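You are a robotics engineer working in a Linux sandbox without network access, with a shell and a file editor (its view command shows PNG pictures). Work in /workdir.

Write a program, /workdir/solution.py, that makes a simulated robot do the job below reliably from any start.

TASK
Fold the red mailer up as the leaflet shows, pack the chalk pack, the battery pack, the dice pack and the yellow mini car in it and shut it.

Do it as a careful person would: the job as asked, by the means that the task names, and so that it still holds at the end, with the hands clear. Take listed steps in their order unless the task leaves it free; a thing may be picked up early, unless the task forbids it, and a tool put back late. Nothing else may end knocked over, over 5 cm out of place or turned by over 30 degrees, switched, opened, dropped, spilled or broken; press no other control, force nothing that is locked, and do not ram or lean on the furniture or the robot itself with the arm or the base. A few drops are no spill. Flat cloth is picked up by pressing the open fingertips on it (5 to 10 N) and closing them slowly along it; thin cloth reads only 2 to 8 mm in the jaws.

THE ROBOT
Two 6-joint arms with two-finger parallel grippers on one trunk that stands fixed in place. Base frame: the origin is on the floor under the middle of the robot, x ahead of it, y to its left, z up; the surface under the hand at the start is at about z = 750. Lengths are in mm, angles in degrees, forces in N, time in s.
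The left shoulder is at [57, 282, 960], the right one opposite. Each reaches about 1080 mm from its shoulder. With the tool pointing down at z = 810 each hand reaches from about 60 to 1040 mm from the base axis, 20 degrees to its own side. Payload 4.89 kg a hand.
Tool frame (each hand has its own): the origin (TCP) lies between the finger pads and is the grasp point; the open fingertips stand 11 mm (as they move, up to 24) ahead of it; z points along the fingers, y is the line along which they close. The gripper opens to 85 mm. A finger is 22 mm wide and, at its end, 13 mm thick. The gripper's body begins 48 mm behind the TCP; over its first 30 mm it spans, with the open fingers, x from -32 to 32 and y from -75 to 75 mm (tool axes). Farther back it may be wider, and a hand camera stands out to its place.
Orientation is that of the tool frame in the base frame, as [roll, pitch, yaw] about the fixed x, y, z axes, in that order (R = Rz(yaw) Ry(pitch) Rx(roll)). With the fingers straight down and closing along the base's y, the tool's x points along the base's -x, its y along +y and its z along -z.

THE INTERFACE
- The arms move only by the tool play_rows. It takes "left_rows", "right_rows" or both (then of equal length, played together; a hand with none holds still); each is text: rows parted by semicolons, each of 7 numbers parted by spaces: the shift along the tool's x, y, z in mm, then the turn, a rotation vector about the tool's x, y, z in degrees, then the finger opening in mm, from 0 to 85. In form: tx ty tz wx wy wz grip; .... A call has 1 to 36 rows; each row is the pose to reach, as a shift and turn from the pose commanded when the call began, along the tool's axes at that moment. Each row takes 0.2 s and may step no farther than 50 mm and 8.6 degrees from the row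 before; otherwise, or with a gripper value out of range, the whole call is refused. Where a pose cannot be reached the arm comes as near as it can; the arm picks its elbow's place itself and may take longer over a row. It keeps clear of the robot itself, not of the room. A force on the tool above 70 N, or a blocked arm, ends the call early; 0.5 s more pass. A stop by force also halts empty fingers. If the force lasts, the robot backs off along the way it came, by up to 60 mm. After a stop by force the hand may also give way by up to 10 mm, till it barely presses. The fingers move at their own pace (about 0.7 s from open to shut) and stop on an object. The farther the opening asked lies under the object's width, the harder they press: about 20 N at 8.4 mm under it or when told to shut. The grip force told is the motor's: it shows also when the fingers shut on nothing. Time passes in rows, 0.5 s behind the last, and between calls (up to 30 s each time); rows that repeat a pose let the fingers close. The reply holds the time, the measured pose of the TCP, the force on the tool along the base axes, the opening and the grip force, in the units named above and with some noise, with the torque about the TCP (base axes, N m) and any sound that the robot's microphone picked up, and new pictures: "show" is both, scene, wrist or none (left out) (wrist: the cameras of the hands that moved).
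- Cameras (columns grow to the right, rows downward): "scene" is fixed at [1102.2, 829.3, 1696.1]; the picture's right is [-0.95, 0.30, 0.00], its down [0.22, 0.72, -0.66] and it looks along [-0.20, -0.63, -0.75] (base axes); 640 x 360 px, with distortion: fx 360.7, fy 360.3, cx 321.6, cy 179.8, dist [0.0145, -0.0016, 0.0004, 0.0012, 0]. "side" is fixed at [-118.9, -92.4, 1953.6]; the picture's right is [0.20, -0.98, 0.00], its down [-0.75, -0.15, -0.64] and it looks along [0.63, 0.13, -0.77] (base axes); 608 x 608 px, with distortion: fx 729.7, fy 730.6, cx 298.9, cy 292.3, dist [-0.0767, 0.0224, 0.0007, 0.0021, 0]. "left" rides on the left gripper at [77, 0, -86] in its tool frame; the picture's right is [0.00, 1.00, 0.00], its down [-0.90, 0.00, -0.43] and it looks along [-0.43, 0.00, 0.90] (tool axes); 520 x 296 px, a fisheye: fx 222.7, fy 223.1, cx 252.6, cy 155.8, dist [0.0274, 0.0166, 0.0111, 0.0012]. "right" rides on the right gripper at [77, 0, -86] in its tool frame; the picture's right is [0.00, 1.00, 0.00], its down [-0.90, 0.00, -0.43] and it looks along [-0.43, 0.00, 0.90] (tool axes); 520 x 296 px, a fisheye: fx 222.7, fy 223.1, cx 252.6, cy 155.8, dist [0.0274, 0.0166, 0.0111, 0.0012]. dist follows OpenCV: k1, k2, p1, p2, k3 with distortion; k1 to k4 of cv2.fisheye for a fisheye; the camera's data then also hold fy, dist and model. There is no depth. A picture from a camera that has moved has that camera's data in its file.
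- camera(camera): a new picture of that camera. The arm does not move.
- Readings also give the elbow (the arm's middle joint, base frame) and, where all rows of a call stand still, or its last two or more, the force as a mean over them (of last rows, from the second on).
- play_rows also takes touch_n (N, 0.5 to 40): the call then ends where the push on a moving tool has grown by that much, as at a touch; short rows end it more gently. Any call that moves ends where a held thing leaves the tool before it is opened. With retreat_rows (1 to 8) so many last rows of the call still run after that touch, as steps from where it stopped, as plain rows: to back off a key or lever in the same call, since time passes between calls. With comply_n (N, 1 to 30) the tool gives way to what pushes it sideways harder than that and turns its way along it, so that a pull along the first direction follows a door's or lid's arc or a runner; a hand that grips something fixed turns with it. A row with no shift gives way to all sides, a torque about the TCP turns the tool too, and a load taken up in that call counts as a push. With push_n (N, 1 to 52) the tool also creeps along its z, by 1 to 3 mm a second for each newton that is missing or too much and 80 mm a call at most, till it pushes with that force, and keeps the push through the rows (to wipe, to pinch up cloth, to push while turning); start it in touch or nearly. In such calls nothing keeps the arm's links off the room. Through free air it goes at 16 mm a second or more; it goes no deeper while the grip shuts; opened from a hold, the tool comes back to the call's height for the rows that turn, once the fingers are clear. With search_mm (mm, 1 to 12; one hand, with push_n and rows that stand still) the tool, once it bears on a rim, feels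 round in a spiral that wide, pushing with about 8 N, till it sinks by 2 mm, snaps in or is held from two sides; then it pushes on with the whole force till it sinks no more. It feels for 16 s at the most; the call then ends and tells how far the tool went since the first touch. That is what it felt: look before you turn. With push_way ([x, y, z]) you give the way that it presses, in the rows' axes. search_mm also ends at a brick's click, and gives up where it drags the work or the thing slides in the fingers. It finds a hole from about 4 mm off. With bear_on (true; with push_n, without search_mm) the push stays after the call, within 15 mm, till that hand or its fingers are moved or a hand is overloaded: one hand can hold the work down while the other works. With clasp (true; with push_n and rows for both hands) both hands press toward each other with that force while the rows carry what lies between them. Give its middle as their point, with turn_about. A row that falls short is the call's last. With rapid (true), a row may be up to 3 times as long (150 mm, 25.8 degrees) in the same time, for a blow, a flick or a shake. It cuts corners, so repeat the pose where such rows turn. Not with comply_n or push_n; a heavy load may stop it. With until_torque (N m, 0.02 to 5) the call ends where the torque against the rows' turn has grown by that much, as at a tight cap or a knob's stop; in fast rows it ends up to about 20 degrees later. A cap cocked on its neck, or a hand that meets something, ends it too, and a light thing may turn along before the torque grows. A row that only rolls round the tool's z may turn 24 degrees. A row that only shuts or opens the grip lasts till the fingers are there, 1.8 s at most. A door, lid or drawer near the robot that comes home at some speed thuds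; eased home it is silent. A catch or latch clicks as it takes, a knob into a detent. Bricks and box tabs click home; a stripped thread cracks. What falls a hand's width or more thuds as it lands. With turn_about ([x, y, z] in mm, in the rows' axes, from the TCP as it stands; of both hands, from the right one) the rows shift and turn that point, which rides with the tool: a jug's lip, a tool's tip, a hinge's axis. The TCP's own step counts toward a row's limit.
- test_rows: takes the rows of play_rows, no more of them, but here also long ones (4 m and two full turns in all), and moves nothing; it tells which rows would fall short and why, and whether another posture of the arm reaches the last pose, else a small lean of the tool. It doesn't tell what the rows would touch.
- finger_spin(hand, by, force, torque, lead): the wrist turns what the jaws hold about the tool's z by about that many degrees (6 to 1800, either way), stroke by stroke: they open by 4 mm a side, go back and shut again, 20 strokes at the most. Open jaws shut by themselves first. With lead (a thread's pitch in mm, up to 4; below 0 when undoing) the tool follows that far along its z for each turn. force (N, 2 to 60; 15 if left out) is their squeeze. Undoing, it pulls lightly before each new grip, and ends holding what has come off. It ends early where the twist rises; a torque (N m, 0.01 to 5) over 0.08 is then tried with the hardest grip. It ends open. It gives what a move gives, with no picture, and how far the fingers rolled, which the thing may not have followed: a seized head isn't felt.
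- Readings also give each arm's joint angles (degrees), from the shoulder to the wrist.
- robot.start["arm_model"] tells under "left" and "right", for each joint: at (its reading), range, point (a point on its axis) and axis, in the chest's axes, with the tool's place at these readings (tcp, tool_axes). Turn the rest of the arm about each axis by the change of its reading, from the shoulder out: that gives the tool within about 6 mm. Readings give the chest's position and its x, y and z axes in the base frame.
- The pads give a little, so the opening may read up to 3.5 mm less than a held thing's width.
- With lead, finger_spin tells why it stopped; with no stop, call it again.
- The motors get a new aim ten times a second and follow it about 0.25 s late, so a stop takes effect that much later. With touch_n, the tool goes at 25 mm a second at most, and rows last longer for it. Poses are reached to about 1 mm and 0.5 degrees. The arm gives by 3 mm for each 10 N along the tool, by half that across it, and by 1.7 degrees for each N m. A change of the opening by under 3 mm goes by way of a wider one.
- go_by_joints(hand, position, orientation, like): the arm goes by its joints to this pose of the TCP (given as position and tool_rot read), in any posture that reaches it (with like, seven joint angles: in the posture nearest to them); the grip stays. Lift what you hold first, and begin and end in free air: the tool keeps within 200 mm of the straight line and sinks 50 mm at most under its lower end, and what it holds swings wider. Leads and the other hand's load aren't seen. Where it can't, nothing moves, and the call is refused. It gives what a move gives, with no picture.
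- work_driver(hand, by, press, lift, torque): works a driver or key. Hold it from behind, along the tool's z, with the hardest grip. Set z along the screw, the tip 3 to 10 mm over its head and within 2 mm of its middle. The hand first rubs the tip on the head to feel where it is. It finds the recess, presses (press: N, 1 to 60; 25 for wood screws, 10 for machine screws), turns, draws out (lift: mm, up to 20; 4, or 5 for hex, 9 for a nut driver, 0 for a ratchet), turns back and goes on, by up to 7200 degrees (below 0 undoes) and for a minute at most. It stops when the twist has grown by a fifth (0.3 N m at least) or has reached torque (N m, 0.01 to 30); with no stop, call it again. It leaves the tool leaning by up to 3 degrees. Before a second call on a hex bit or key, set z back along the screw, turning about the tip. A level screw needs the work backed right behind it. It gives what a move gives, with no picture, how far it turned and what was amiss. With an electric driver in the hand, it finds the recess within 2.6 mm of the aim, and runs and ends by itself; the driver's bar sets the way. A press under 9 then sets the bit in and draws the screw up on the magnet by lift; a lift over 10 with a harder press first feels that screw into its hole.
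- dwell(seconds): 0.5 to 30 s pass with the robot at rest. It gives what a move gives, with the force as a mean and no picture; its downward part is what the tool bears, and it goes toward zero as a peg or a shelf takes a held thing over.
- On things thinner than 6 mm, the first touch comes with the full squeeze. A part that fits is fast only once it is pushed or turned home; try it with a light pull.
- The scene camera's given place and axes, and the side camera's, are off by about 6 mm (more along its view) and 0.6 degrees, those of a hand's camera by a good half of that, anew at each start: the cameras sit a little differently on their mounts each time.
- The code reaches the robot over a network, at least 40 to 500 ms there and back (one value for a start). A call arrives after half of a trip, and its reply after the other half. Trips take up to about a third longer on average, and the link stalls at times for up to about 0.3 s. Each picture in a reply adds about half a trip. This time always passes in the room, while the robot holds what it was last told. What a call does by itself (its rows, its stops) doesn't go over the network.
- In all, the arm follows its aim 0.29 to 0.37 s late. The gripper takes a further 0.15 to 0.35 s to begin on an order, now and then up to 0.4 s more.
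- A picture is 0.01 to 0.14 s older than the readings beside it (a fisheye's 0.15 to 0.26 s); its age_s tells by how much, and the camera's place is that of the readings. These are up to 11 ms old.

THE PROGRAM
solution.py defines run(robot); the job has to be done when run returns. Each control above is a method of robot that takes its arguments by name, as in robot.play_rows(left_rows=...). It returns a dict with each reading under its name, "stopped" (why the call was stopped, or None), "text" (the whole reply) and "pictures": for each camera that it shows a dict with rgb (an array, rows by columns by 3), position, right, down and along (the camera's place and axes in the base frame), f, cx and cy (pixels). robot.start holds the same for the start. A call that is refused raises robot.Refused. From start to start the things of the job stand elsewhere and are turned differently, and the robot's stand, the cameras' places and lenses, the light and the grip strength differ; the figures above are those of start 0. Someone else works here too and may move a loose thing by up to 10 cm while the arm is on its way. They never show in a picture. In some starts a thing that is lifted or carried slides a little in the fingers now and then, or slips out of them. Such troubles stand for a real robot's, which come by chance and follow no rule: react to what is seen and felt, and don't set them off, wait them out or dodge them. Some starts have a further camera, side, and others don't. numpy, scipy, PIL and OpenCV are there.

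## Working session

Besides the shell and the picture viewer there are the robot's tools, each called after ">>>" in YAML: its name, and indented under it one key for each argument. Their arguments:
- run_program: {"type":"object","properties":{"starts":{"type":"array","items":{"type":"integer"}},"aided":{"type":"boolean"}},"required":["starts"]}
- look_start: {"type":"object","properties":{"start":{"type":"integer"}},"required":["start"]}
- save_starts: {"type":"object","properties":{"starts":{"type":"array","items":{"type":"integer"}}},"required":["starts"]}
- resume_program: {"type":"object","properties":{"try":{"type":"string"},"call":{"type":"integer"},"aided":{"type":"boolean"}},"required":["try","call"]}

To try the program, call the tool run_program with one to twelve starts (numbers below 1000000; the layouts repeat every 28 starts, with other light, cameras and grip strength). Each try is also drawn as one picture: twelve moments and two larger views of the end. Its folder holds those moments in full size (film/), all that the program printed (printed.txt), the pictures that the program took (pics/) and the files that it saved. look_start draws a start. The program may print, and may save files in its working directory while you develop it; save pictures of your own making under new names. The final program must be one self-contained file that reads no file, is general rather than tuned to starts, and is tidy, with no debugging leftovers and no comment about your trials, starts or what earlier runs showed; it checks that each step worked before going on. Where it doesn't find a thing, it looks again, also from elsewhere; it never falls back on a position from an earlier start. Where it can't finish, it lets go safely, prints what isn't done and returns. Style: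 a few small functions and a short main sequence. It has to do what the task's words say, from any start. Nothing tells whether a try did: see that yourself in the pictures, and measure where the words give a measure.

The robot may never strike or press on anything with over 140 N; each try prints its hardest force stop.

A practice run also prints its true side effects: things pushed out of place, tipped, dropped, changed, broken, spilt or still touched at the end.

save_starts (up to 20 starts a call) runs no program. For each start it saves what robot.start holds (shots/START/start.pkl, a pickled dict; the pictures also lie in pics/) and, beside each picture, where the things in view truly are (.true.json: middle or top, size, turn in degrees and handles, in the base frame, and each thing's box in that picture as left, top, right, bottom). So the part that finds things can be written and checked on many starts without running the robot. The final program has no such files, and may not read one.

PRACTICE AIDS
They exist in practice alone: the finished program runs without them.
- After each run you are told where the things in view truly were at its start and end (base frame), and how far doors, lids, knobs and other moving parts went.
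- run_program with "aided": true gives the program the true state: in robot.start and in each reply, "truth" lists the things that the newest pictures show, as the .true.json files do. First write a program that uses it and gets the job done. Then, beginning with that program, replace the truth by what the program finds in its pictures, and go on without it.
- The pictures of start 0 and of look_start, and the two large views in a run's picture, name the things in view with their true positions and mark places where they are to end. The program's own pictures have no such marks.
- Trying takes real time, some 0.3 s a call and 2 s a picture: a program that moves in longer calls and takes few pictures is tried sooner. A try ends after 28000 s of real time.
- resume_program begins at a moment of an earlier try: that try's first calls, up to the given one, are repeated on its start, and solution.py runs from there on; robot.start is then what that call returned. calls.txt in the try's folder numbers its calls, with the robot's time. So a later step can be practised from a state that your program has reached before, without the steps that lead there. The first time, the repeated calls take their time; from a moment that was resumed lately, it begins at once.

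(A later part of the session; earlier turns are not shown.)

```bash
cd /workdir; cat > summ.py <<'E'
import json,glob,pickle,os
import numpy as np
from PIL import Image, ImageDraw
for s in range(28):
    d=pickle.load(open(f'shots/{s}/start.pkl','rb'))
    T={}
    for f in glob.glob(f'shots/{s}/pics/*true.json'):
        for t in json.load(open(f))['things']: T[t['name']]=t
    print(s,list(d['pictures']),d['left_position'],d['right_position'],d['chest position'])
    for n,t in T.items():
        if 'size' in t: print('    ',n,t.get('centre',t.get('top')),t['size'],t['yaw'])
for k in range(2):
  ims=[Image.open(f'shots/{s}/pics/000_scene.png') for s in range(k*14,k*14+14)]
  W=Image.new('RGB',(640*3,360*5))
  for i,im in enumerate(ims):
    ImageDraw.Draw(im).text((5,5),str(k*14+i)+str(im.size),fill='yellow')
    W.paste(im.resize((640,360)),(640*(i%3),360*(i//3)))
  W.save(f'pics/scenes{k}.png')
E
python3 summ.py
```

```text
0 ['scene', 'right', 'left', 'side'] [487.8, 276.2, 1059.9] [542.8, -140.4, 1030.2] [-0.1, -0.0, 960.1]
     red mailer [789.0, 228.0, 751.0] [206.0, 113.0, 3.0] -135.0
     chalk pack [490.0, -146.0, 767.0] [74.0, 33.0, 17.0] -36.0
     red mailer inside [792.0, 226.0, 753.0] [162.0, 86.0] -135.0
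     battery pack [528.0, -88.0, 767.0] [54.0, 31.0, 17.0] -30.0
     dice pack [566.0, -29.0, 768.0] [68.0, 20.0, 19.0] -23.0
     yellow mini car [452.0, -205.0, 769.0] [68.0, 29.0, 21.0] -39.0
     goods board [509.0, -117.0, 754.0] [150.0, 300.0, 9.0] -33.0
1 ['scene', 'right', 'left', 'side'] [550.4, 106.7, 1078.7] [563.7, -400.8, 1042.3] [0.0, -0.1, 960.0]
     red mailer [664.0, 185.0, 751.0] [206.0, 113.0, 3.0] -135.0
     chalk pack [592.0, -312.0, 767.0] [74.0, 33.0, 17.0] -14.0
     red mailer inside [667.0, 182.0, 753.0] [162.0, 86.0] -135.0
     battery pack [605.0, -243.0, 767.0] [54.0, 31.0, 17.0] -7.0
     dice pack [618.0, -174.0, 768.0] [68.0, 20.0, 19.0] -1.0
     yellow mini car [579.0, -380.0, 769.0] [68.0, 29.0, 21.0] -17.0
     goods board [599.0, -277.0, 754.0] [150.0, 300.0, 9.0] -11.0
2 ['scene', 'right', 'left', 'side'] [400.5, 515.7, 1079.6] [472.4, 43.5, 1084.2] [0.1, -0.0, 960.1]
     red mailer [325.0, 569.0, 751.0] [206.0, 113.0, 3.0] -87.0
     chalk pack [409.0, 147.0, 767.0] [74.0, 33.0, 17.0] -56.0
     red mailer inside [329.0, 569.0, 753.0] [162.0, 86.0] -87.0
     battery pack [465.0, 189.0, 767.0] [54.0, 31.0, 17.0] -50.0
     dice pack [521.0, 232.0, 768.0] [68.0, 20.0, 19.0] -43.0
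     yellow mini car [354.0, 104.0, 769.0] [68.0, 29.0, 21.0] -59.0
     goods board [437.0, 168.0, 754.0] [150.0, 300.0, 9.0] -53.0
3 ['scene', 'right', 'left', 'side'] [631.4, 171.1, 1011.6] [552.5, -315.6, 991.8] [0.0, -0.1, 959.8]
     red mailer [756.0, 66.0, 751.0] [206.0, 113.0, 3.0] -38.0
     chalk pack [625.0, -232.0, 767.0] [74.0, 33.0, 17.0] 17.0
     red mailer inside [758.0, 69.0, 753.0] [162.0, 86.0] -38.0
     battery pack [601.0, -166.0, 767.0] [54.0, 31.0, 17.0] 23.0
     dice pack [578.0, -101.0, 768.0] [68.0, 20.0, 19.0] 29.0
     yellow mini car [649.0, -298.0, 769.0] [68.0, 29.0, 21.0] 14.0
     goods board [613.0, -199.0, 754.0] [150.0, 300.0, 9.0] 20.0
4 ['scene', 'right', 'left', 'side'] [495.2, 331.8, 1025.8] [630.2, -153.7, 1051.2] [0.0, -0.0, 960.1]
     red mailer [695.0, 305.0, 751.0] [206.0, 113.0, 3.0] -160.0
     chalk pack [410.0, -36.0, 767.0] [74.0, 33.0, 17.0] -50.0
     red mailer inside [696.0, 302.0, 753.0] [162.0, 86.0] -160.0
     battery pack [460.0, 12.0, 767.0] [54.0, 31.0, 17.0] -43.0
     dice pack [511.0, 61.0, 768.0] [68.0, 20.0, 19.0] -37.0
     yellow mini car [359.0, -84.0, 769.0] [68.0, 29.0, 21.0] -52.0
     goods board [435.0, -12.0, 754.0] [150.0, 300.0, 9.0] -46.0
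5 ['scene', 'right', 'left', 'side'] [540.7, 148.1, 993.7] [603.7, -381.7, 992.8] [-0.0, -0.2, 960.0]
     red mailer [695.0, 159.0, 751.0] [206.0, 113.0, 3.0] -129.0
     chalk pack [640.0, -231.0, 767.0] [74.0, 33.0, 17.0] 43.0
     red mailer inside [698.0, 156.0, 753.0] [162.0, 86.0] -129.0
     battery pack [589.0, -183.0, 767.0] [54.0, 31.0, 17.0] 49.0
     dice pack [538.0, -135.0, 768.0] [68.0, 20.0, 19.0] 56.0
     yellow mini car [690.0, -280.0, 769.0] [68.0, 29.0, 21.0] 40.0
     goods board [614.0, -207.0, 754.0] [150.0, 300.0, 9.0] 46.0
6 ['scene', 'right', 'left', 'side'] [559.4, 35.7, 1042.1] [481.9, -434.0, 1073.8] [-0.2, 0.0, 960.1]
     red mailer [764.0, 57.0, 751.0] [206.0, 113.0, 3.0] -167.0
     chalk pack [639.0, -378.0, 767.0] [74.0, 33.0, 17.0] -6.0
     red mailer inside [764.0, 53.0, 753.0] [162.0, 86.0] -167.0
     battery pack [642.0, -308.0, 767.0] [54.0, 31.0, 17.0] 1.0
     dice pack [646.0, -238.0, 768.0] [68.0, 20.0, 19.0] 7.0
     yellow mini car [636.0, -448.0, 769.0] [68.0, 29.0, 21.0] -9.0
     goods board [641.0, -343.0, 754.0] [150.0, 300.0, 9.0] -3.0
7 ['scene', 'right', 'left', 'side'] [573.9, 316.0, 1087.6] [545.2, -130.8, 1013.3] [0.2, 0.1, 960.0]
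     red mailer [758.0, 291.0, 751.0] [206.0, 113.0, 3.0] -118.0
     chalk pack [596.0, -158.0, 767.0] [74.0, 33.0, 17.0] -9.0
     red mailer inside [762.0, 289.0, 753.0] [162.0, 86.0] -118.0
     battery pack [603.0, -88.0, 767.0] [54.0, 31.0, 17.0] -3.0
     dice pack [611.0, -19.0, 768.0] [68.0, 20.0, 19.0] 3.0
     yellow mini car [588.0, -228.0, 769.0] [68.0, 29.0, 21.0] -12.0
     goods board [600.0, -123.0, 754.0] [150.0, 300.0, 9.0] -6.0
8 ['scene', 'right', 'left', 'side'] [655.3, 248.4, 1082.8] [651.2, -315.2, 991.7] [-0.1, 0.1, 960.0]
     red mailer [667.0, 158.0, 751.0] [206.0, 113.0, 3.0] -141.0
     chalk pack [483.0, -198.0, 767.0] [74.0, 33.0, 17.0] 48.0
     red mailer inside [669.0, 155.0, 753.0] [162.0, 86.0] -141.0
     battery pack [429.0, -154.0, 767.0] [54.0, 31.0, 17.0] 55.0
     dice pack [374.0, -111.0, 768.0] [68.0, 20.0, 19.0] 61.0
     yellow mini car [538.0, -241.0, 769.0] [68.0, 29.0, 21.0] 46.0
     goods board [456.0, -176.0, 754.0] [150.0, 300.0, 9.0] 52.0
9 ['scene', 'right', 'left', 'side'] [532.5, 174.7, 1050.6] [487.0, -277.6, 1067.6] [-0.1, 0.2, 960.1]
     red mailer [736.0, 168.0, 751.0] [206.0, 113.0, 3.0] -152.0
     chalk pack [512.0, -197.0, 767.0] [74.0, 33.0, 17.0] 113.0
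     red mailer inside [738.0, 165.0, 753.0] [162.0, 86.0] -152.0
     battery pack [449.0, -228.0, 767.0] [54.0, 31.0, 17.0] 119.0
     dice pack [386.0, -258.0, 768.0] [68.0, 20.0, 19.0] 126.0
     yellow mini car [575.0, -166.0, 769.0] [68.0, 29.0, 21.0] 110.0
     goods board [481.0, -212.0, 754.0] [150.0, 300.0, 9.0] 116.0
10 ['scene', 'right', 'left', 'side'] [533.6, 171.6, 1000.9] [623.1, -336.4, 1041.4] [0.1, 0.0, 959.9]
     red mailer [785.0, 123.0, 751.0] [206.0, 113.0, 3.0] -152.0
     chalk pack [753.0, -309.0, 767.0] [74.0, 33.0, 17.0] 31.0
     red mailer inside [787.0, 120.0, 753.0] [162.0, 86.0] -152.0
     battery pack [714.0, -251.0, 767.0] [54.0, 31.0, 17.0] 37.0
     dice pack [674.0, -193.0, 768.0] [68.0, 20.0, 19.0] 44.0
     yellow mini car [792.0, -367.0, 769.0] [68.0, 29.0, 21.0] 28.0
     goods board [733.0, -280.0, 754.0] [150.0, 300.0, 9.0] 34.0
11 ['scene', 'right', 'left', 'side'] [414.1, 435.0, 1041.8] [557.4, 60.0, 1048.0] [-0.1, 0.0, 959.8]
     red mailer [354.0, 506.0, 751.0] [206.0, 113.0, 3.0] -97.0
     chalk pack [452.0, 175.0, 767.0] [74.0, 33.0, 17.0] 82.0
     red mailer inside [358.0, 506.0, 753.0] [162.0, 86.0] -97.0
     battery pack [382.0, 181.0, 767.0] [54.0, 31.0, 17.0] 89.0
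     dice pack [312.0, 186.0, 768.0] [68.0, 20.0, 19.0] 95.0
     yellow mini car [522.0, 170.0, 769.0] [68.0, 29.0, 21.0] 80.0
     goods board [417.0, 178.0, 754.0] [150.0, 300.0, 9.0] 86.0
12 ['scene', 'right', 'left', 'side'] [480.9, 566.5, 1089.3] [560.6, 0.4, 1017.6] [0.1, 0.2, 960.2]
     red mailer [431.0, 515.0, 751.0] [206.0, 113.0, 3.0] 48.0
     chalk pack [564.0, 241.0, 767.0] [74.0, 33.0, 17.0] -167.0
     red mailer inside [428.0, 518.0, 753.0] [162.0, 86.0] 48.0
     battery pack [584.0, 174.0, 767.0] [54.0, 31.0, 17.0] -160.0
     dice pack [604.0, 107.0, 768.0] [68.0, 20.0, 19.0] -154.0
     yellow mini car [544.0, 308.0, 769.0] [68.0, 29.0, 21.0] -170.0
     goods board [574.0, 208.0, 754.0] [150.0, 300.0, 9.0] -164.0
13 ['scene', 'right', 'left', 'side'] [650.4, 427.3, 1073.3] [534.8, -168.2, 1057.6] [-0.2, 0.0, 960.0]
     red mailer [818.0, 261.0, 751.0] [206.0, 113.0, 3.0] -141.0
     chalk pack [631.0, -101.0, 767.0] [74.0, 33.0, 17.0] 28.0
     red mailer inside [820.0, 258.0, 753.0] [162.0, 86.0] -141.0
     battery pack [595.0, -42.0, 767.0] [54.0, 31.0, 17.0] 35.0
     dice pack [558.0, 18.0, 768.0] [68.0, 20.0, 19.0] 41.0
     yellow mini car [668.0, -161.0, 769.0] [68.0, 29.0, 21.0] 26.0
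     goods board [613.0, -72.0, 754.0] [150.0, 300.0, 9.0] 32.0
14 ['scene', 'right', 'left', 'side'] [452.1, 485.8, 1034.0] [559.7, 35.2, 1025.3] [-0.0, -0.1, 960.1]
     red mailer [340.0, 437.0, 751.0] [206.0, 113.0, 3.0] -83.0
     chalk pack [597.0, 168.0, 767.0] [74.0, 33.0, 17.0] 71.0
     red mailer inside [344.0, 437.0, 753.0] [162.0, 86.0] -83.0
     battery pack [530.0, 187.0, 767.0] [54.0, 31.0, 17.0] 78.0
     dice pack [463.0, 205.0, 768.0] [68.0, 20.0, 19.0] 84.0
     yellow mini car [665.0, 149.0, 769.0] [68.0, 29.0, 21.0] 69.0
     goods board [564.0, 177.0, 754.0] [150.0, 300.0, 9.0] 75.0
15 ['scene', 'right', 'left', 'side'] [583.4, 283.5, 1018.2] [674.6, -304.6, 1048.4] [-0.0, 0.1, 960.0]
     red mailer [757.0, 290.0, 751.0] [206.0, 113.0, 3.0] -166.0
     chalk pack [630.0, -171.0, 767.0] [74.0, 33.0, 17.0] 50.0
     red mailer inside [758.0, 286.0, 753.0] [162.0, 86.0] -166.0
     battery pack [574.0, -129.0, 767.0] [54.0, 31.0, 17.0] 56.0
     dice pack [518.0, -87.0, 768.0] [68.0, 20.0, 19.0] 63.0
     yellow mini car [686.0, -213.0, 769.0] [68.0, 29.0, 21.0] 47.0
     goods board [602.0, -150.0, 754.0] [150.0, 300.0, 9.0] 53.0
16 ['scene', 'right', 'left', 'side'] [552.7, 93.3, 1027.2] [555.2, -274.3, 1062.9] [-0.1, 0.3, 960.0]
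     red mailer [670.0, 102.0, 752.0] [206.0, 113.0, 3.0] -140.0
     chalk pack [560.0, -202.0, 767.0] [74.0, 33.0, 17.0] -148.0
     red mailer inside [673.0, 99.0, 753.0] [162.0, 86.0] -140.0
     battery pack [600.0, -259.0, 767.0] [54.0, 31.0, 17.0] -142.0
     dice pack [640.0, -316.0, 768.0] [68.0, 20.0, 19.0] -135.0
     yellow mini car [519.0, -145.0, 769.0] [68.0, 29.0, 21.0] -151.0
     goods board [580.0, -231.0, 754.0] [150.0, 300.0, 9.0] -145.0
17 ['scene', 'right', 'left', 'side'] [542.0, 143.3, 1047.7] [562.2, -373.7, 1077.0] [0.2, -0.3, 960.0]
     red mailer [673.0, 151.0, 751.0] [206.0, 113.0, 3.0] -114.0
     chalk pack [555.0, -198.0, 767.0] [74.0, 33.0, 17.0] -158.0
     red mailer inside [676.0, 149.0, 753.0] [162.0, 86.0] -114.0
     battery pack [585.0, -261.0, 767.0] [54.0, 31.0, 17.0] -151.0
     dice pack [616.0, -325.0, 768.0] [68.0, 20.0, 19.0] -145.0
     yellow mini car [525.0, -135.0, 769.0] [68.0, 29.0, 21.0] -160.0
     goods board [570.0, -230.0, 754.0] [150.0, 300.0, 9.0] -154.0
18 ['scene', 'right', 'left', 'side'] [591.1, 313.3, 1062.1] [654.4, -243.5, 1067.8] [0.2, -0.0, 960.0]
     red mailer [703.0, 134.0, 751.0] [206.0, 113.0, 3.0] -102.0
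     chalk pack [485.0, -102.0, 767.0] [74.0, 33.0, 17.0] 97.0
     red mailer inside [707.0, 133.0, 753.0] [162.0, 86.0] -102.0
     battery pack [416.0, -114.0, 767.0] [54.0, 31.0, 17.0] 103.0
     dice pack [347.0, -126.0, 768.0] [68.0, 20.0, 19.0] 109.0
     yellow mini car [554.0, -90.0, 769.0] [68.0, 29.0, 21.0] 94.0
     goods board [450.0, -108.0, 754.0] [150.0, 300.0, 9.0] 100.0
19 ['scene', 'right', 'left', 'side'] [552.3, 95.8, 1080.7] [512.6, -304.1, 1035.7] [0.0, -0.1, 959.9]
     red mailer [685.0, 70.0, 751.0] [206.0, 113.0, 3.0] -166.0
     chalk pack [514.0, -242.0, 767.0] [74.0, 33.0, 17.0] 52.0
     red mailer inside [686.0, 66.0, 753.0] [162.0, 86.0] -166.0
     battery pack [456.0, -202.0, 767.0] [54.0, 31.0, 17.0] 58.0
     dice pack [399.0, -161.0, 768.0] [68.0, 20.0, 19.0] 64.0
     yellow mini car [571.0, -282.0, 769.0] [68.0, 29.0, 21.0] 49.0
     goods board [485.0, -222.0, 754.0] [150.0, 300.0, 9.0] 55.0
20 ['scene', 'right', 'left', 'side'] [552.4, 95.1, 1003.7] [534.1, -416.6, 1035.9] [0.0, -0.0, 959.9]
     red mailer [729.0, 109.0, 751.0] [206.0, 113.0, 3.0] -137.0
     chalk pack [465.0, -259.0, 767.0] [74.0, 33.0, 17.0] -102.0
     red mailer inside [732.0, 106.0, 753.0] [162.0, 86.0] -137.0
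     battery pack [535.0, -269.0, 767.0] [54.0, 31.0, 17.0] -95.0
     dice pack [604.0, -279.0, 768.0] [68.0, 20.0, 19.0] -89.0
     yellow mini car [396.0, -248.0, 769.0] [68.0, 29.0, 21.0] -105.0
     goods board [500.0, -264.0, 754.0] [150.0, 300.0, 9.0] -99.0
21 ['scene', 'right', 'left', 'side'] [570.2, 291.8, 1078.1] [510.4, -231.5, 991.5] [0.0, -0.1, 960.0]
     red mailer [688.0, 191.0, 751.0] [206.0, 113.0, 3.0] -161.0
     chalk pack [544.0, -105.0, 767.0] [74.0, 33.0, 17.0] -151.0
     red mailer inside [689.0, 188.0, 753.0] [162.0, 86.0] -161.0
     battery pack [582.0, -164.0, 767.0] [54.0, 31.0, 17.0] -144.0
     dice pack [619.0, -223.0, 768.0] [68.0, 20.0, 19.0] -138.0
     yellow mini car [506.0, -46.0, 769.0] [68.0, 29.0, 21.0] -153.0
     goods board [563.0, -134.0, 754.0] [150.0, 300.0, 9.0] -147.0
22 ['scene', 'right', 'left', 'side'] [587.4, 161.7, 1022.2] [517.8, -339.5, 1027.4] [-0.0, -0.0, 960.0]
     red mailer [708.0, 74.0, 751.0] [206.0, 113.0, 3.0] -133.0
     chalk pack [609.0, -260.0, 767.0] [74.0, 33.0, 17.0] -159.0
     red mailer inside [711.0, 71.0, 753.0] [162.0, 86.0] -133.0
     battery pack [638.0, -323.0, 767.0] [54.0, 31.0, 17.0] -152.0
     dice pack [667.0, -387.0, 768.0] [68.0, 20.0, 19.0] -146.0
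     yellow mini car [580.0, -196.0, 769.0] [68.0, 29.0, 21.0] -162.0
     goods board [623.0, -291.0, 754.0] [150.0, 300.0, 9.0] -156.0
23 ['scene', 'right', 'left', 'side'] [481.2, 350.4, 1066.4] [559.7, -32.3, 1052.9] [-0.1, -0.0, 960.0]
     red mailer [760.0, 352.0, 751.0] [206.0, 113.0, 3.0] -149.0
     chalk pack [403.0, 24.0, 767.0] [74.0, 33.0, 17.0] -63.0
     red mailer inside [762.0, 348.0, 753.0] [162.0, 86.0] -149.0
     battery pack [464.0, 60.0, 767.0] [54.0, 31.0, 17.0] -56.0
     dice pack [524.0, 95.0, 768.0] [68.0, 20.0, 19.0] -50.0
     yellow mini car [343.0, -11.0, 769.0] [68.0, 29.0, 21.0] -66.0
     goods board [433.0, 42.0, 754.0] [150.0, 300.0, 9.0] -60.0
24 ['scene', 'right', 'left', 'side'] [612.6, 215.8, 995.3] [661.2, -329.6, 1016.3] [-0.0, 0.1, 960.1]
     red mailer [736.0, 209.0, 751.0] [206.0, 113.0, 3.0] -154.0
     chalk pack [556.0, -171.0, 767.0] [74.0, 33.0, 17.0] 109.0
     red mailer inside [738.0, 206.0, 753.0] [162.0, 86.0] -154.0
     battery pack [491.0, -197.0, 767.0] [54.0, 31.0, 17.0] 115.0
     dice pack [426.0, -224.0, 768.0] [68.0, 20.0, 19.0] 122.0
     yellow mini car [620.0, -144.0, 769.0] [68.0, 29.0, 21.0] 106.0
     goods board [523.0, -184.0, 754.0] [150.0, 300.0, 9.0] 112.0
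25 ['scene', 'right', 'left', 'side'] [651.7, 297.4, 1040.1] [663.1, -384.6, 1087.8] [-0.0, -0.1, 959.7]
     red mailer [799.0, 218.0, 751.0] [206.0, 113.0, 3.0] -150.0
     chalk pack [730.0, -209.0, 767.0] [74.0, 33.0, 17.0] 177.0
     red mailer inside [801.0, 215.0, 753.0] [162.0, 86.0] -150.0
     battery pack [731.0, -279.0, 767.0] [54.0, 31.0, 17.0] -177.0
     dice pack [731.0, -349.0, 768.0] [68.0, 20.0, 19.0] -170.0
     yellow mini car [730.0, -139.0, 769.0] [68.0, 29.0, 21.0] 174.0
     goods board [731.0, -244.0, 754.0] [150.0, 300.0, 9.0] -180.0
26 ['scene', 'right', 'left', 'side'] [570.0, 194.2, 1022.6] [601.7, -287.3, 1037.3] [-0.0, -0.1, 960.0]
     red mailer [743.0, 236.0, 751.0] [206.0, 113.0, 3.0] -121.0
     chalk pack [624.0, -155.0, 767.0] [74.0, 33.0, 17.0] 131.0
     red mailer inside [747.0, 234.0, 753.0] [162.0, 86.0] -121.0
     battery pack [573.0, -203.0, 767.0] [54.0, 31.0, 17.0] 137.0
     dice pack [522.0, -252.0, 768.0] [68.0, 20.0, 19.0] 143.0
     yellow mini car [674.0, -107.0, 769.0] [68.0, 29.0, 21.0] 128.0
     goods board [598.0, -179.0, 754.0] [150.0, 300.0, 9.0] 134.0
27 ['scene', 'right', 'left', 'side'] [509.0, 234.4, 1074.4] [542.1, -143.3, 1087.0] [-0.1, -0.1, 960.2]
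     red mailer [769.0, 239.0, 751.0] [206.0, 113.0, 3.0] -146.0
     chalk pack [554.0, -166.0, 767.0] [74.0, 33.0, 17.0] -8.0
     red mailer inside [771.0, 236.0, 753.0] [162.0, 86.0] -146.0
     battery pack [560.0, -96.0, 767.0] [54.0, 31.0, 17.0] -2.0
     dice pack [567.0, -26.0, 768.0] [68.0, 20.0, 19.0] 4.0
     yellow mini car [548.0, -235.0, 769.0] [68.0, 29.0, 21.0] -11.0
     goods board [557.0, -131.0, 754.0] [150.0, 300.0, 9.0] -5.0
```

View /workdir/pics/scenes0.png

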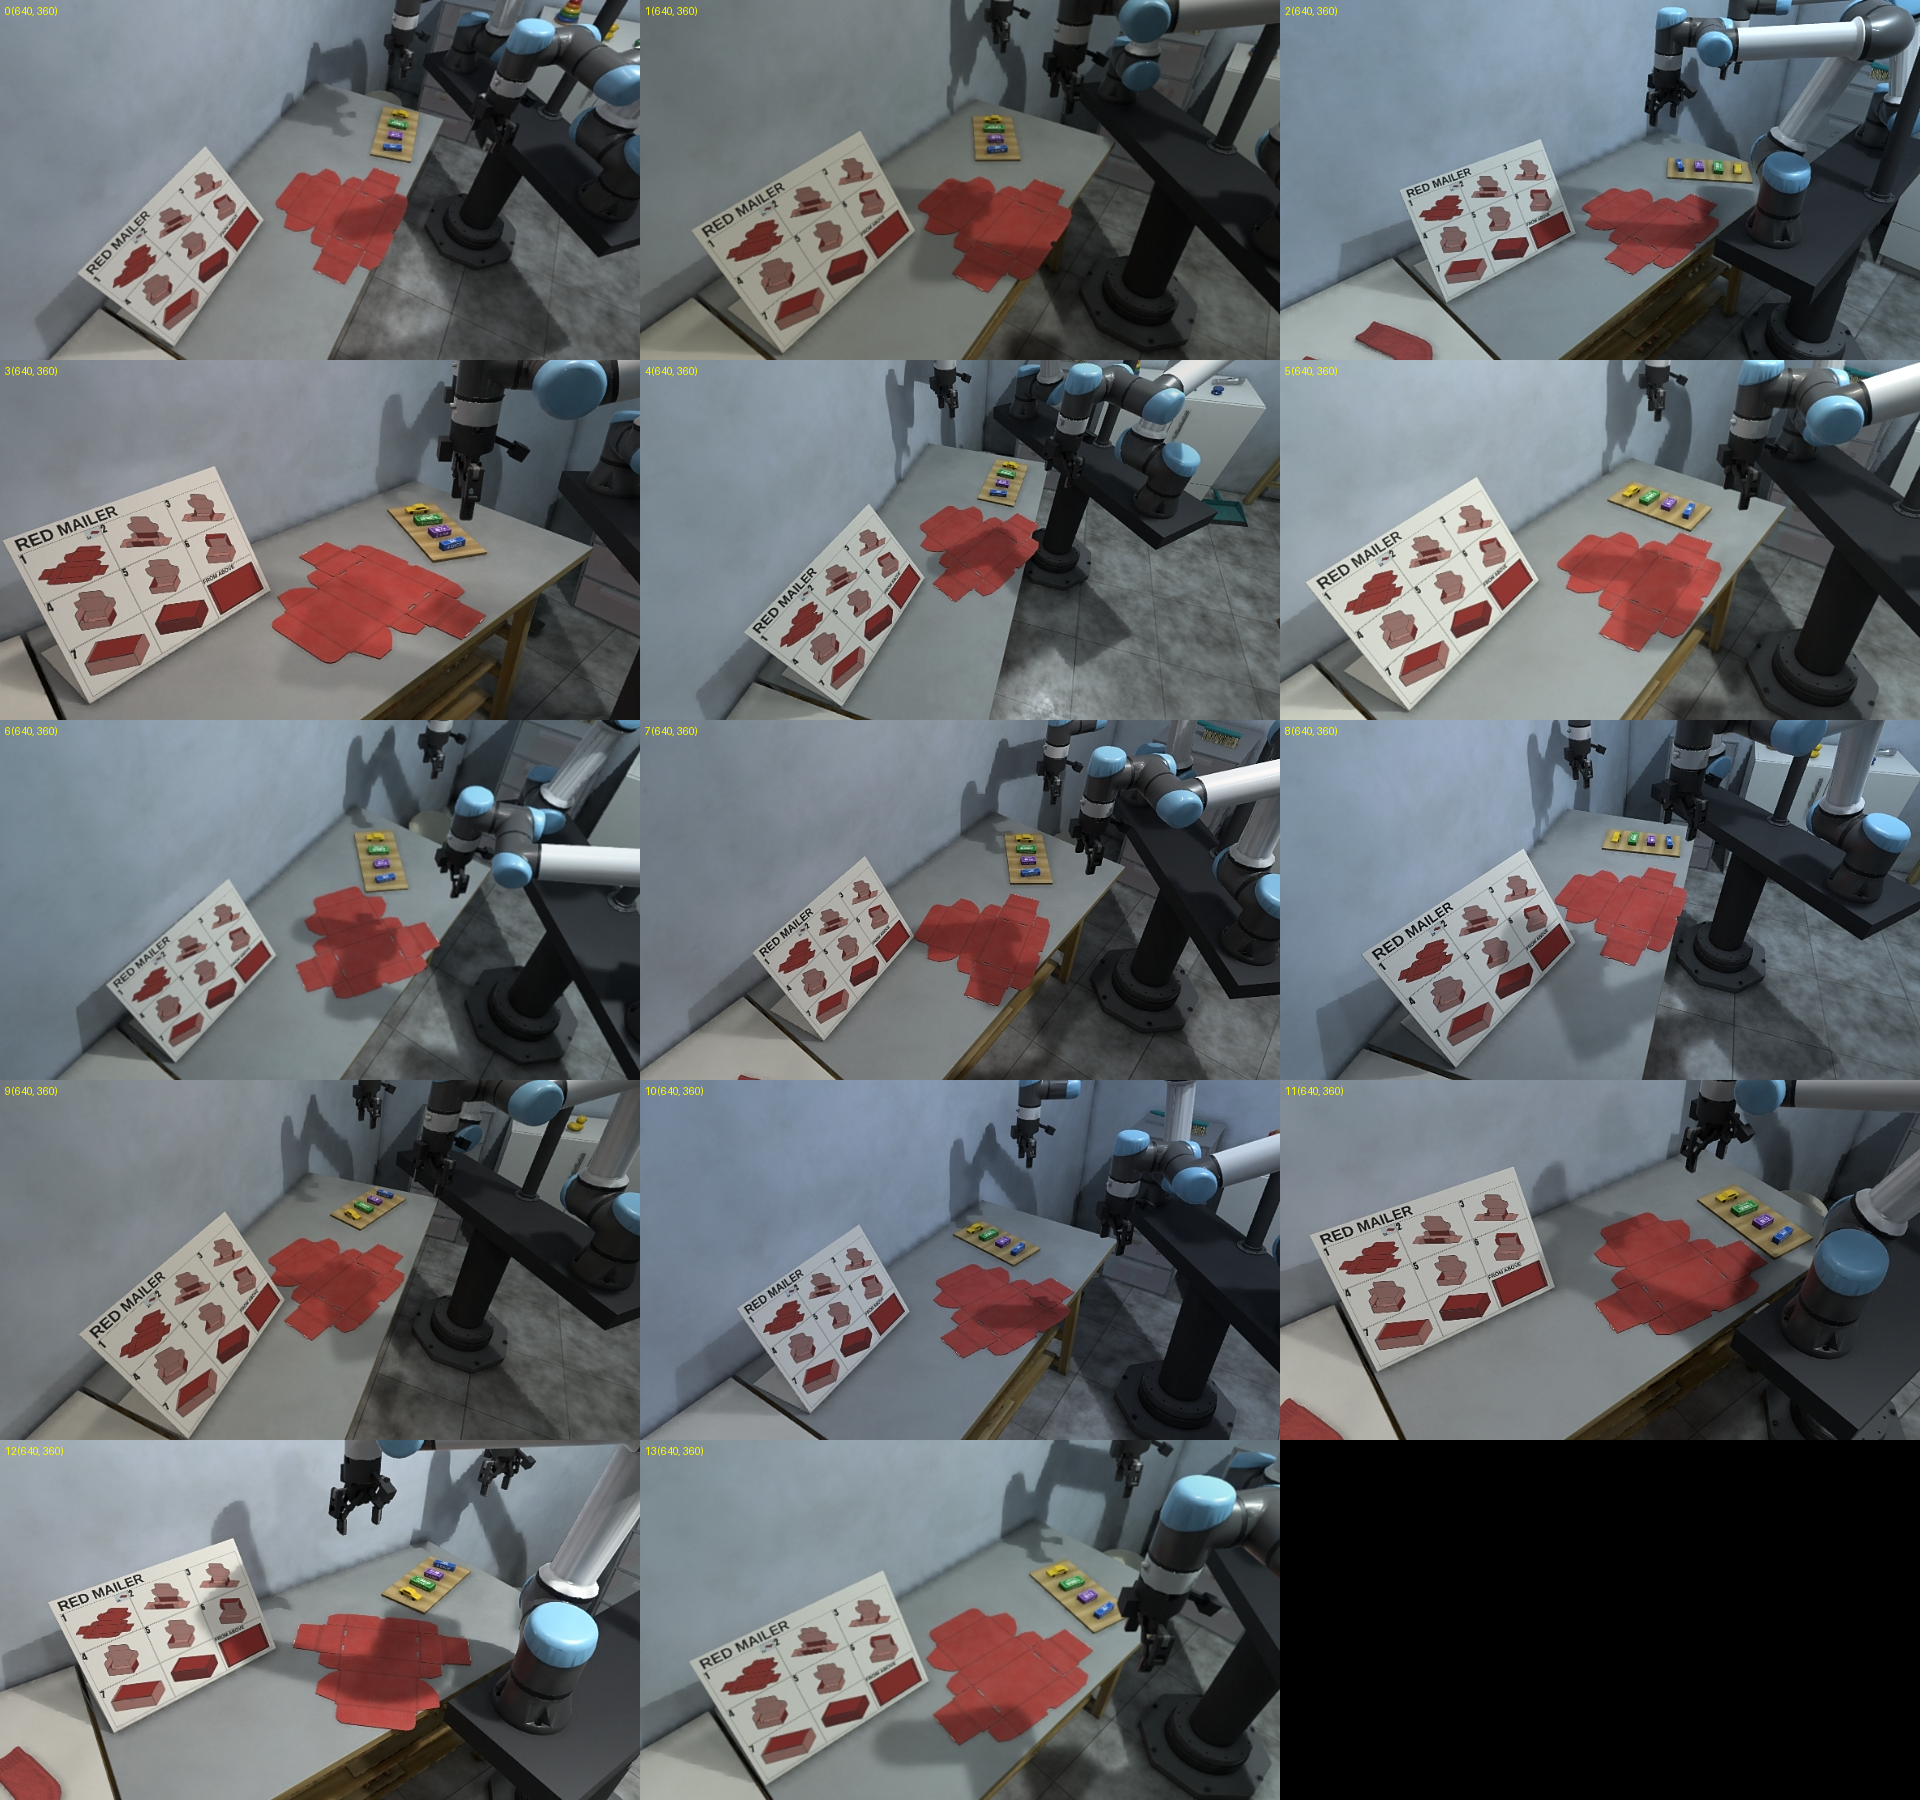

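View /workdir/pics/scenes1.png

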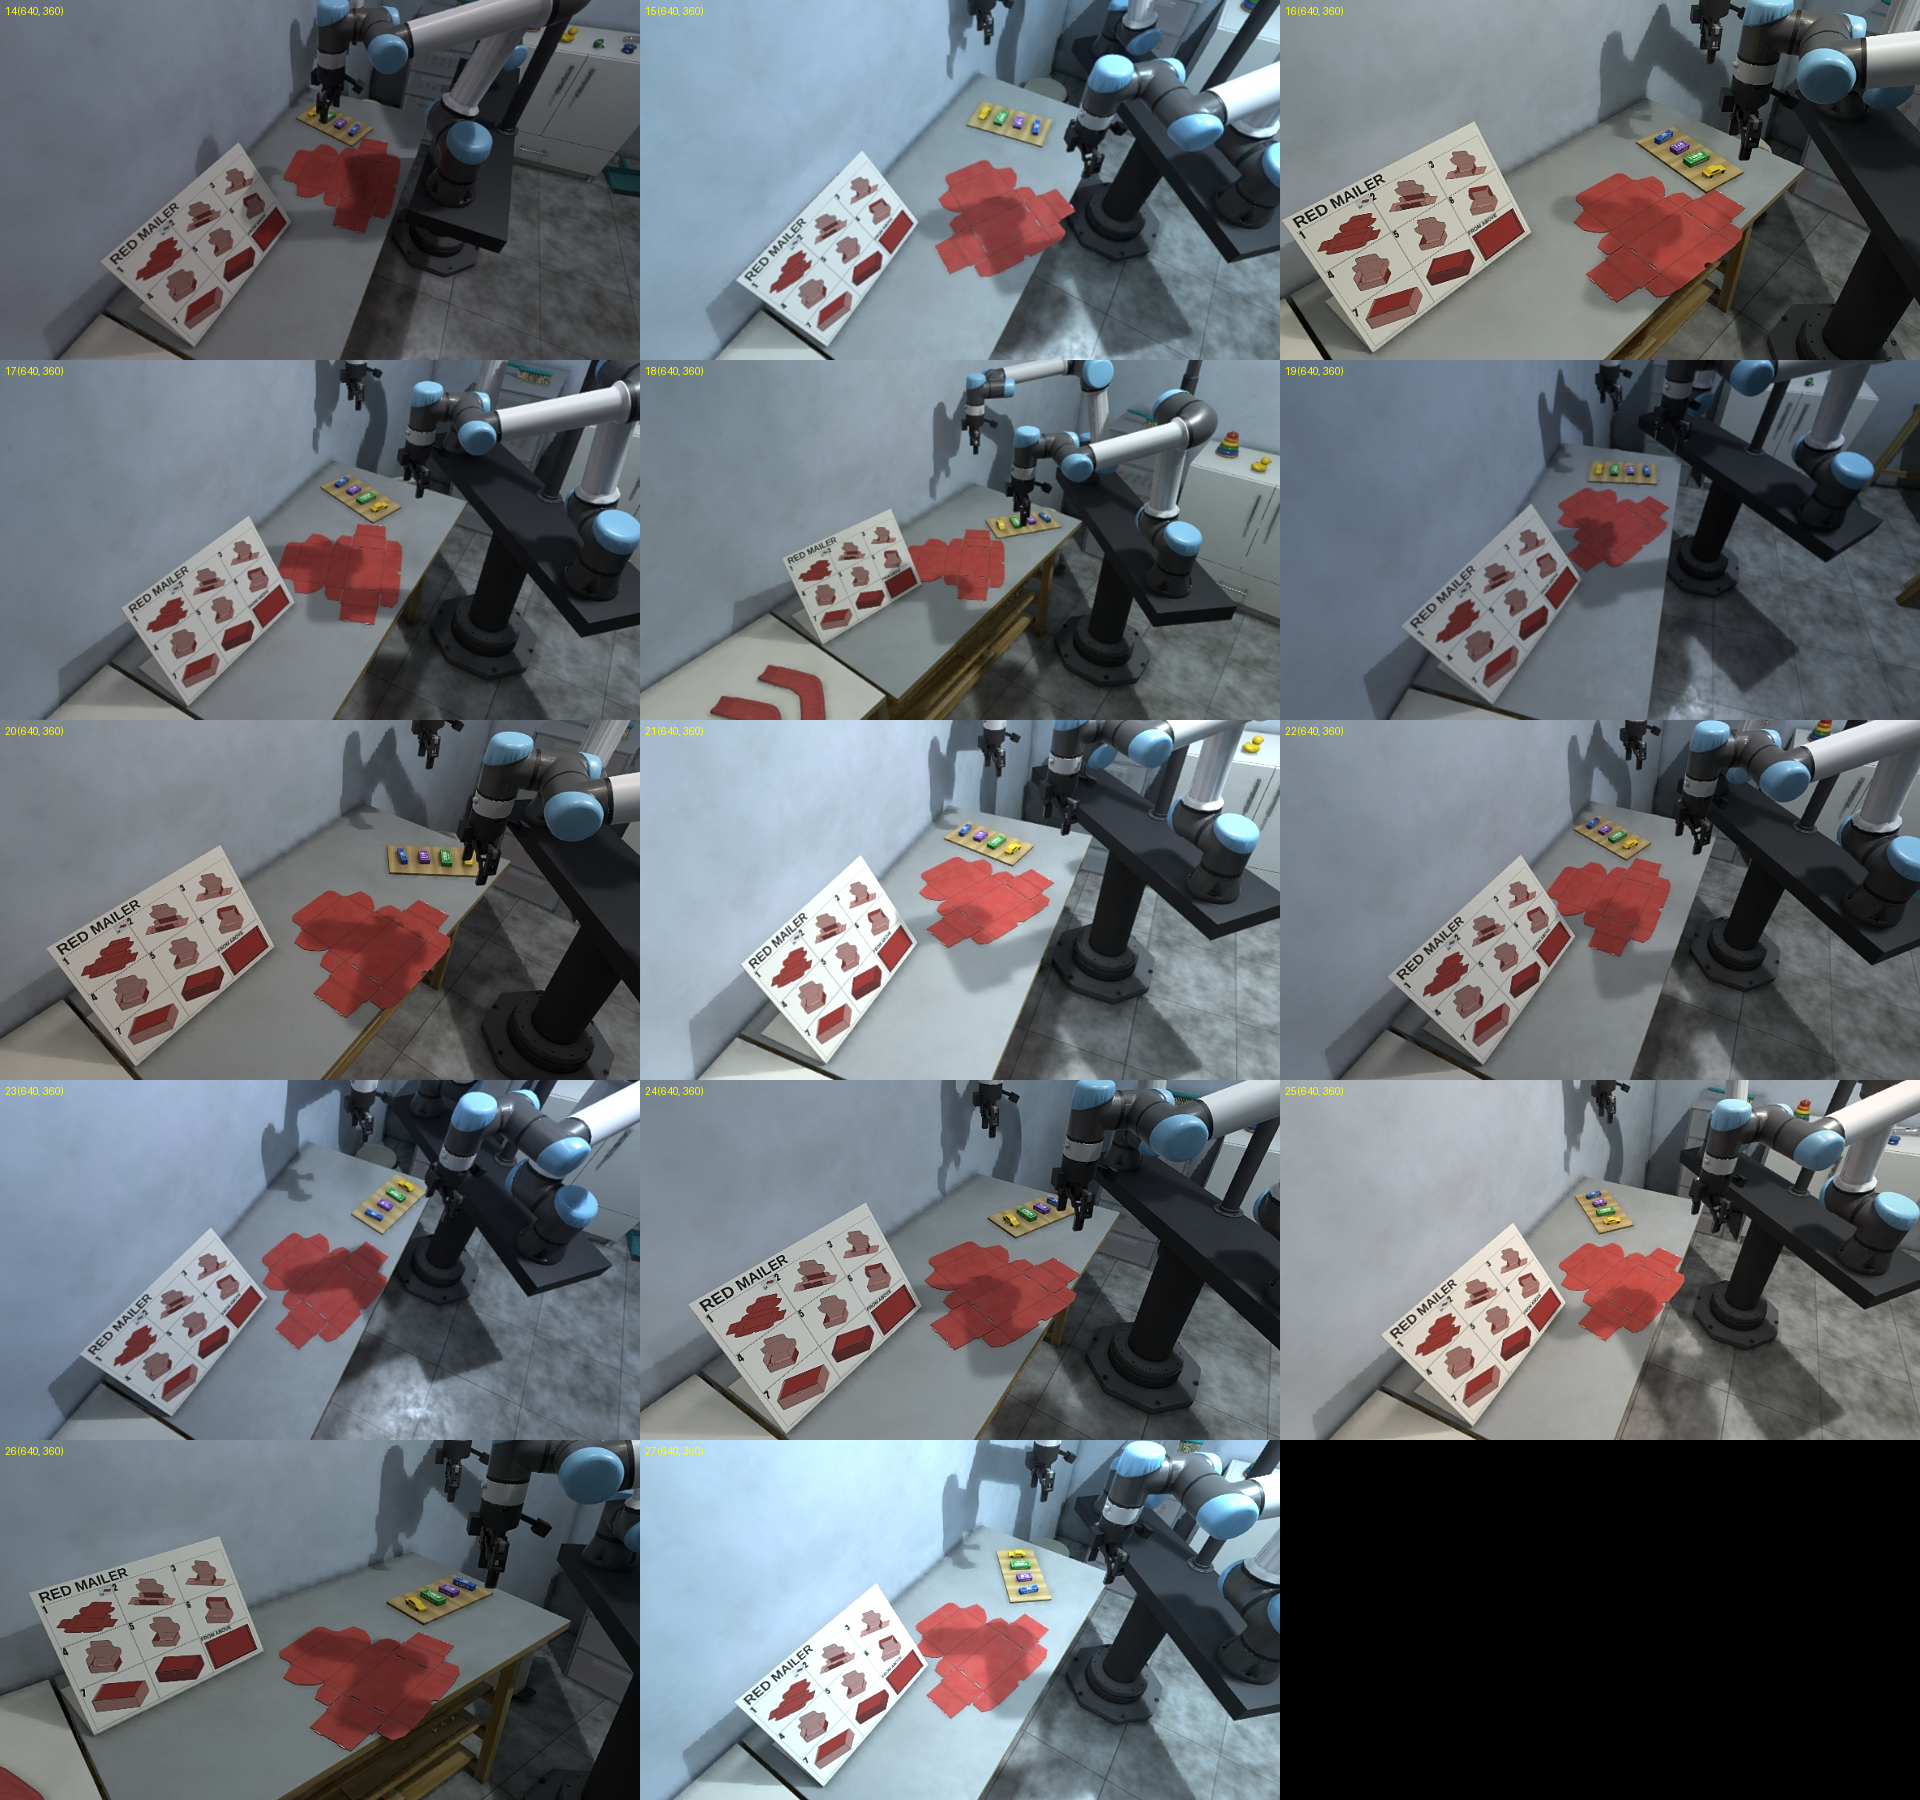

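```bash
cd /workdir; python3 -c "
from PIL import Image
im=Image.open('shots/3/pics/000_scene.png').crop((0,100,290,350)).resize((1450,1250),Image.LANCZOS); im.save('pics/leaf.png')
from PIL import ImageDraw
for k in range(2):
  ims=[Image.open(f'shots/{s}/pics/000_side.png') for s in range(k*14,k*14+14)]
  W=Image.new('RGB',(480*4,480*4))
  for i,im in enumerate(ims):
    ImageDraw.Draw(im).text((5,5),str(k*14+i)+str(im.size),fill='yellow')
    W.paste(im.resize((480,480)),(480*(i%4),480*(i//4)))
  W.save(f'pics/sides{k}.png')
import json,glob
T={}
for s in range(28):
  for f in glob.glob(f'shots/{s}/pics/*true.json'):
    for t in json.load(open(f))['things']: T.setdefault(t['name'],[]).append(s)
for k,v in T.items(): print(k,sorted(set(v)))
"
```

```text
red mailer [0, 1, 2, 3, 4, 5, 6, 7, 8, 9, 10, 11, 12, 13, 14, 15, 16, 17, 18, 19, 20, 21, 22, 23, 24, 25, 26, 27]
chalk pack [0, 1, 2, 3, 4, 5, 6, 7, 8, 9, 10, 11, 12, 13, 14, 15, 16, 17, 18, 19, 20, 21, 22, 23, 24, 25, 26, 27]
red mailer inside [0, 1, 2, 3, 4, 5, 6, 7, 8, 9, 10, 11, 12, 13, 14, 15, 16, 17, 18, 19, 20, 21, 22, 23, 24, 25, 26, 27]
battery pack [0, 1, 2, 3, 4, 5, 6, 7, 8, 9, 10, 11, 12, 13, 14, 15, 16, 17, 18, 19, 20, 21, 22, 23, 24, 25, 26, 27]
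dice pack [0, 1, 2, 3, 4, 5, 6, 7, 8, 9, 10, 11, 12, 13, 14, 15, 16, 17, 18, 19, 20, 21, 22, 23, 24, 25, 26, 27]
yellow mini car [0, 1, 2, 3, 4, 5, 6, 7, 8, 9, 10, 11, 12, 13, 14, 15, 16, 17, 18, 19, 20, 21, 22, 23, 24, 25, 26, 27]
goods board [0, 1, 2, 3, 4, 5, 6, 7, 8, 9, 10, 11, 12, 13, 14, 15, 16, 17, 18, 19, 20, 21, 22, 23, 24, 25, 26, 27]
red mailer right front ear [0, 1, 2, 4, 5, 6, 7, 8, 9, 10, 11, 12, 13, 15, 16, 17, 19, 20, 21, 22, 23, 24, 25, 26, 27]
red mailer right inner wall [0, 1, 2, 4, 5, 6, 7, 9, 10, 11, 12, 13, 15, 16, 17, 18, 19, 20, 21, 22, 23, 24, 25, 26, 27]
red mailer front wall [0, 1, 2, 3, 4, 5, 6, 7, 8, 9, 10, 11, 12, 13, 15, 16, 17, 18, 19, 20, 21, 22, 23, 24, 25, 26, 27]
red mailer right wall top [0, 1, 2, 4, 5, 6, 7, 9, 10, 11, 12, 13, 15, 16, 17, 18, 19, 20, 21, 22, 23, 24, 25, 26, 27]
red mailer right outer wall [0, 1, 2, 4, 5, 6, 7, 9, 10, 11, 12, 13, 15, 16, 17, 18, 19, 20, 21, 22, 23, 24, 25, 26, 27]
red mailer right back ear [0, 1, 2, 4, 5, 6, 7, 9, 10, 11, 12, 14, 15, 16, 17, 19, 20, 21, 23, 24, 25, 26, 27]
red mailer right lid wing [0, 1, 2, 4, 6, 8, 9, 10, 11, 12, 14, 15, 19, 20, 21, 23, 24, 27]
red mailer back wall [1, 2, 3, 4, 5, 6, 7, 8, 9, 10, 11, 12, 14, 15, 16, 17, 19, 20, 22, 24, 25, 26]
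red mailer lid [1, 2, 3, 6, 11, 12, 14, 15]
red mailer left wall top [3, 8, 13, 14, 18, 22]
red mailer left outer wall [3, 5, 7, 8, 13, 14, 16, 17, 18, 22, 25, 26]
red mailer left inner wall [3, 8, 18]
red mailer left back ear [3, 8, 14, 18]
red mailer left front ear [3, 5, 7, 8, 9, 10, 13, 16, 17, 18, 20, 21, 22, 24, 25, 26]
red mailer left lid wing [3, 14]
red mailer tuck flap [4, 14, 19, 21]
```

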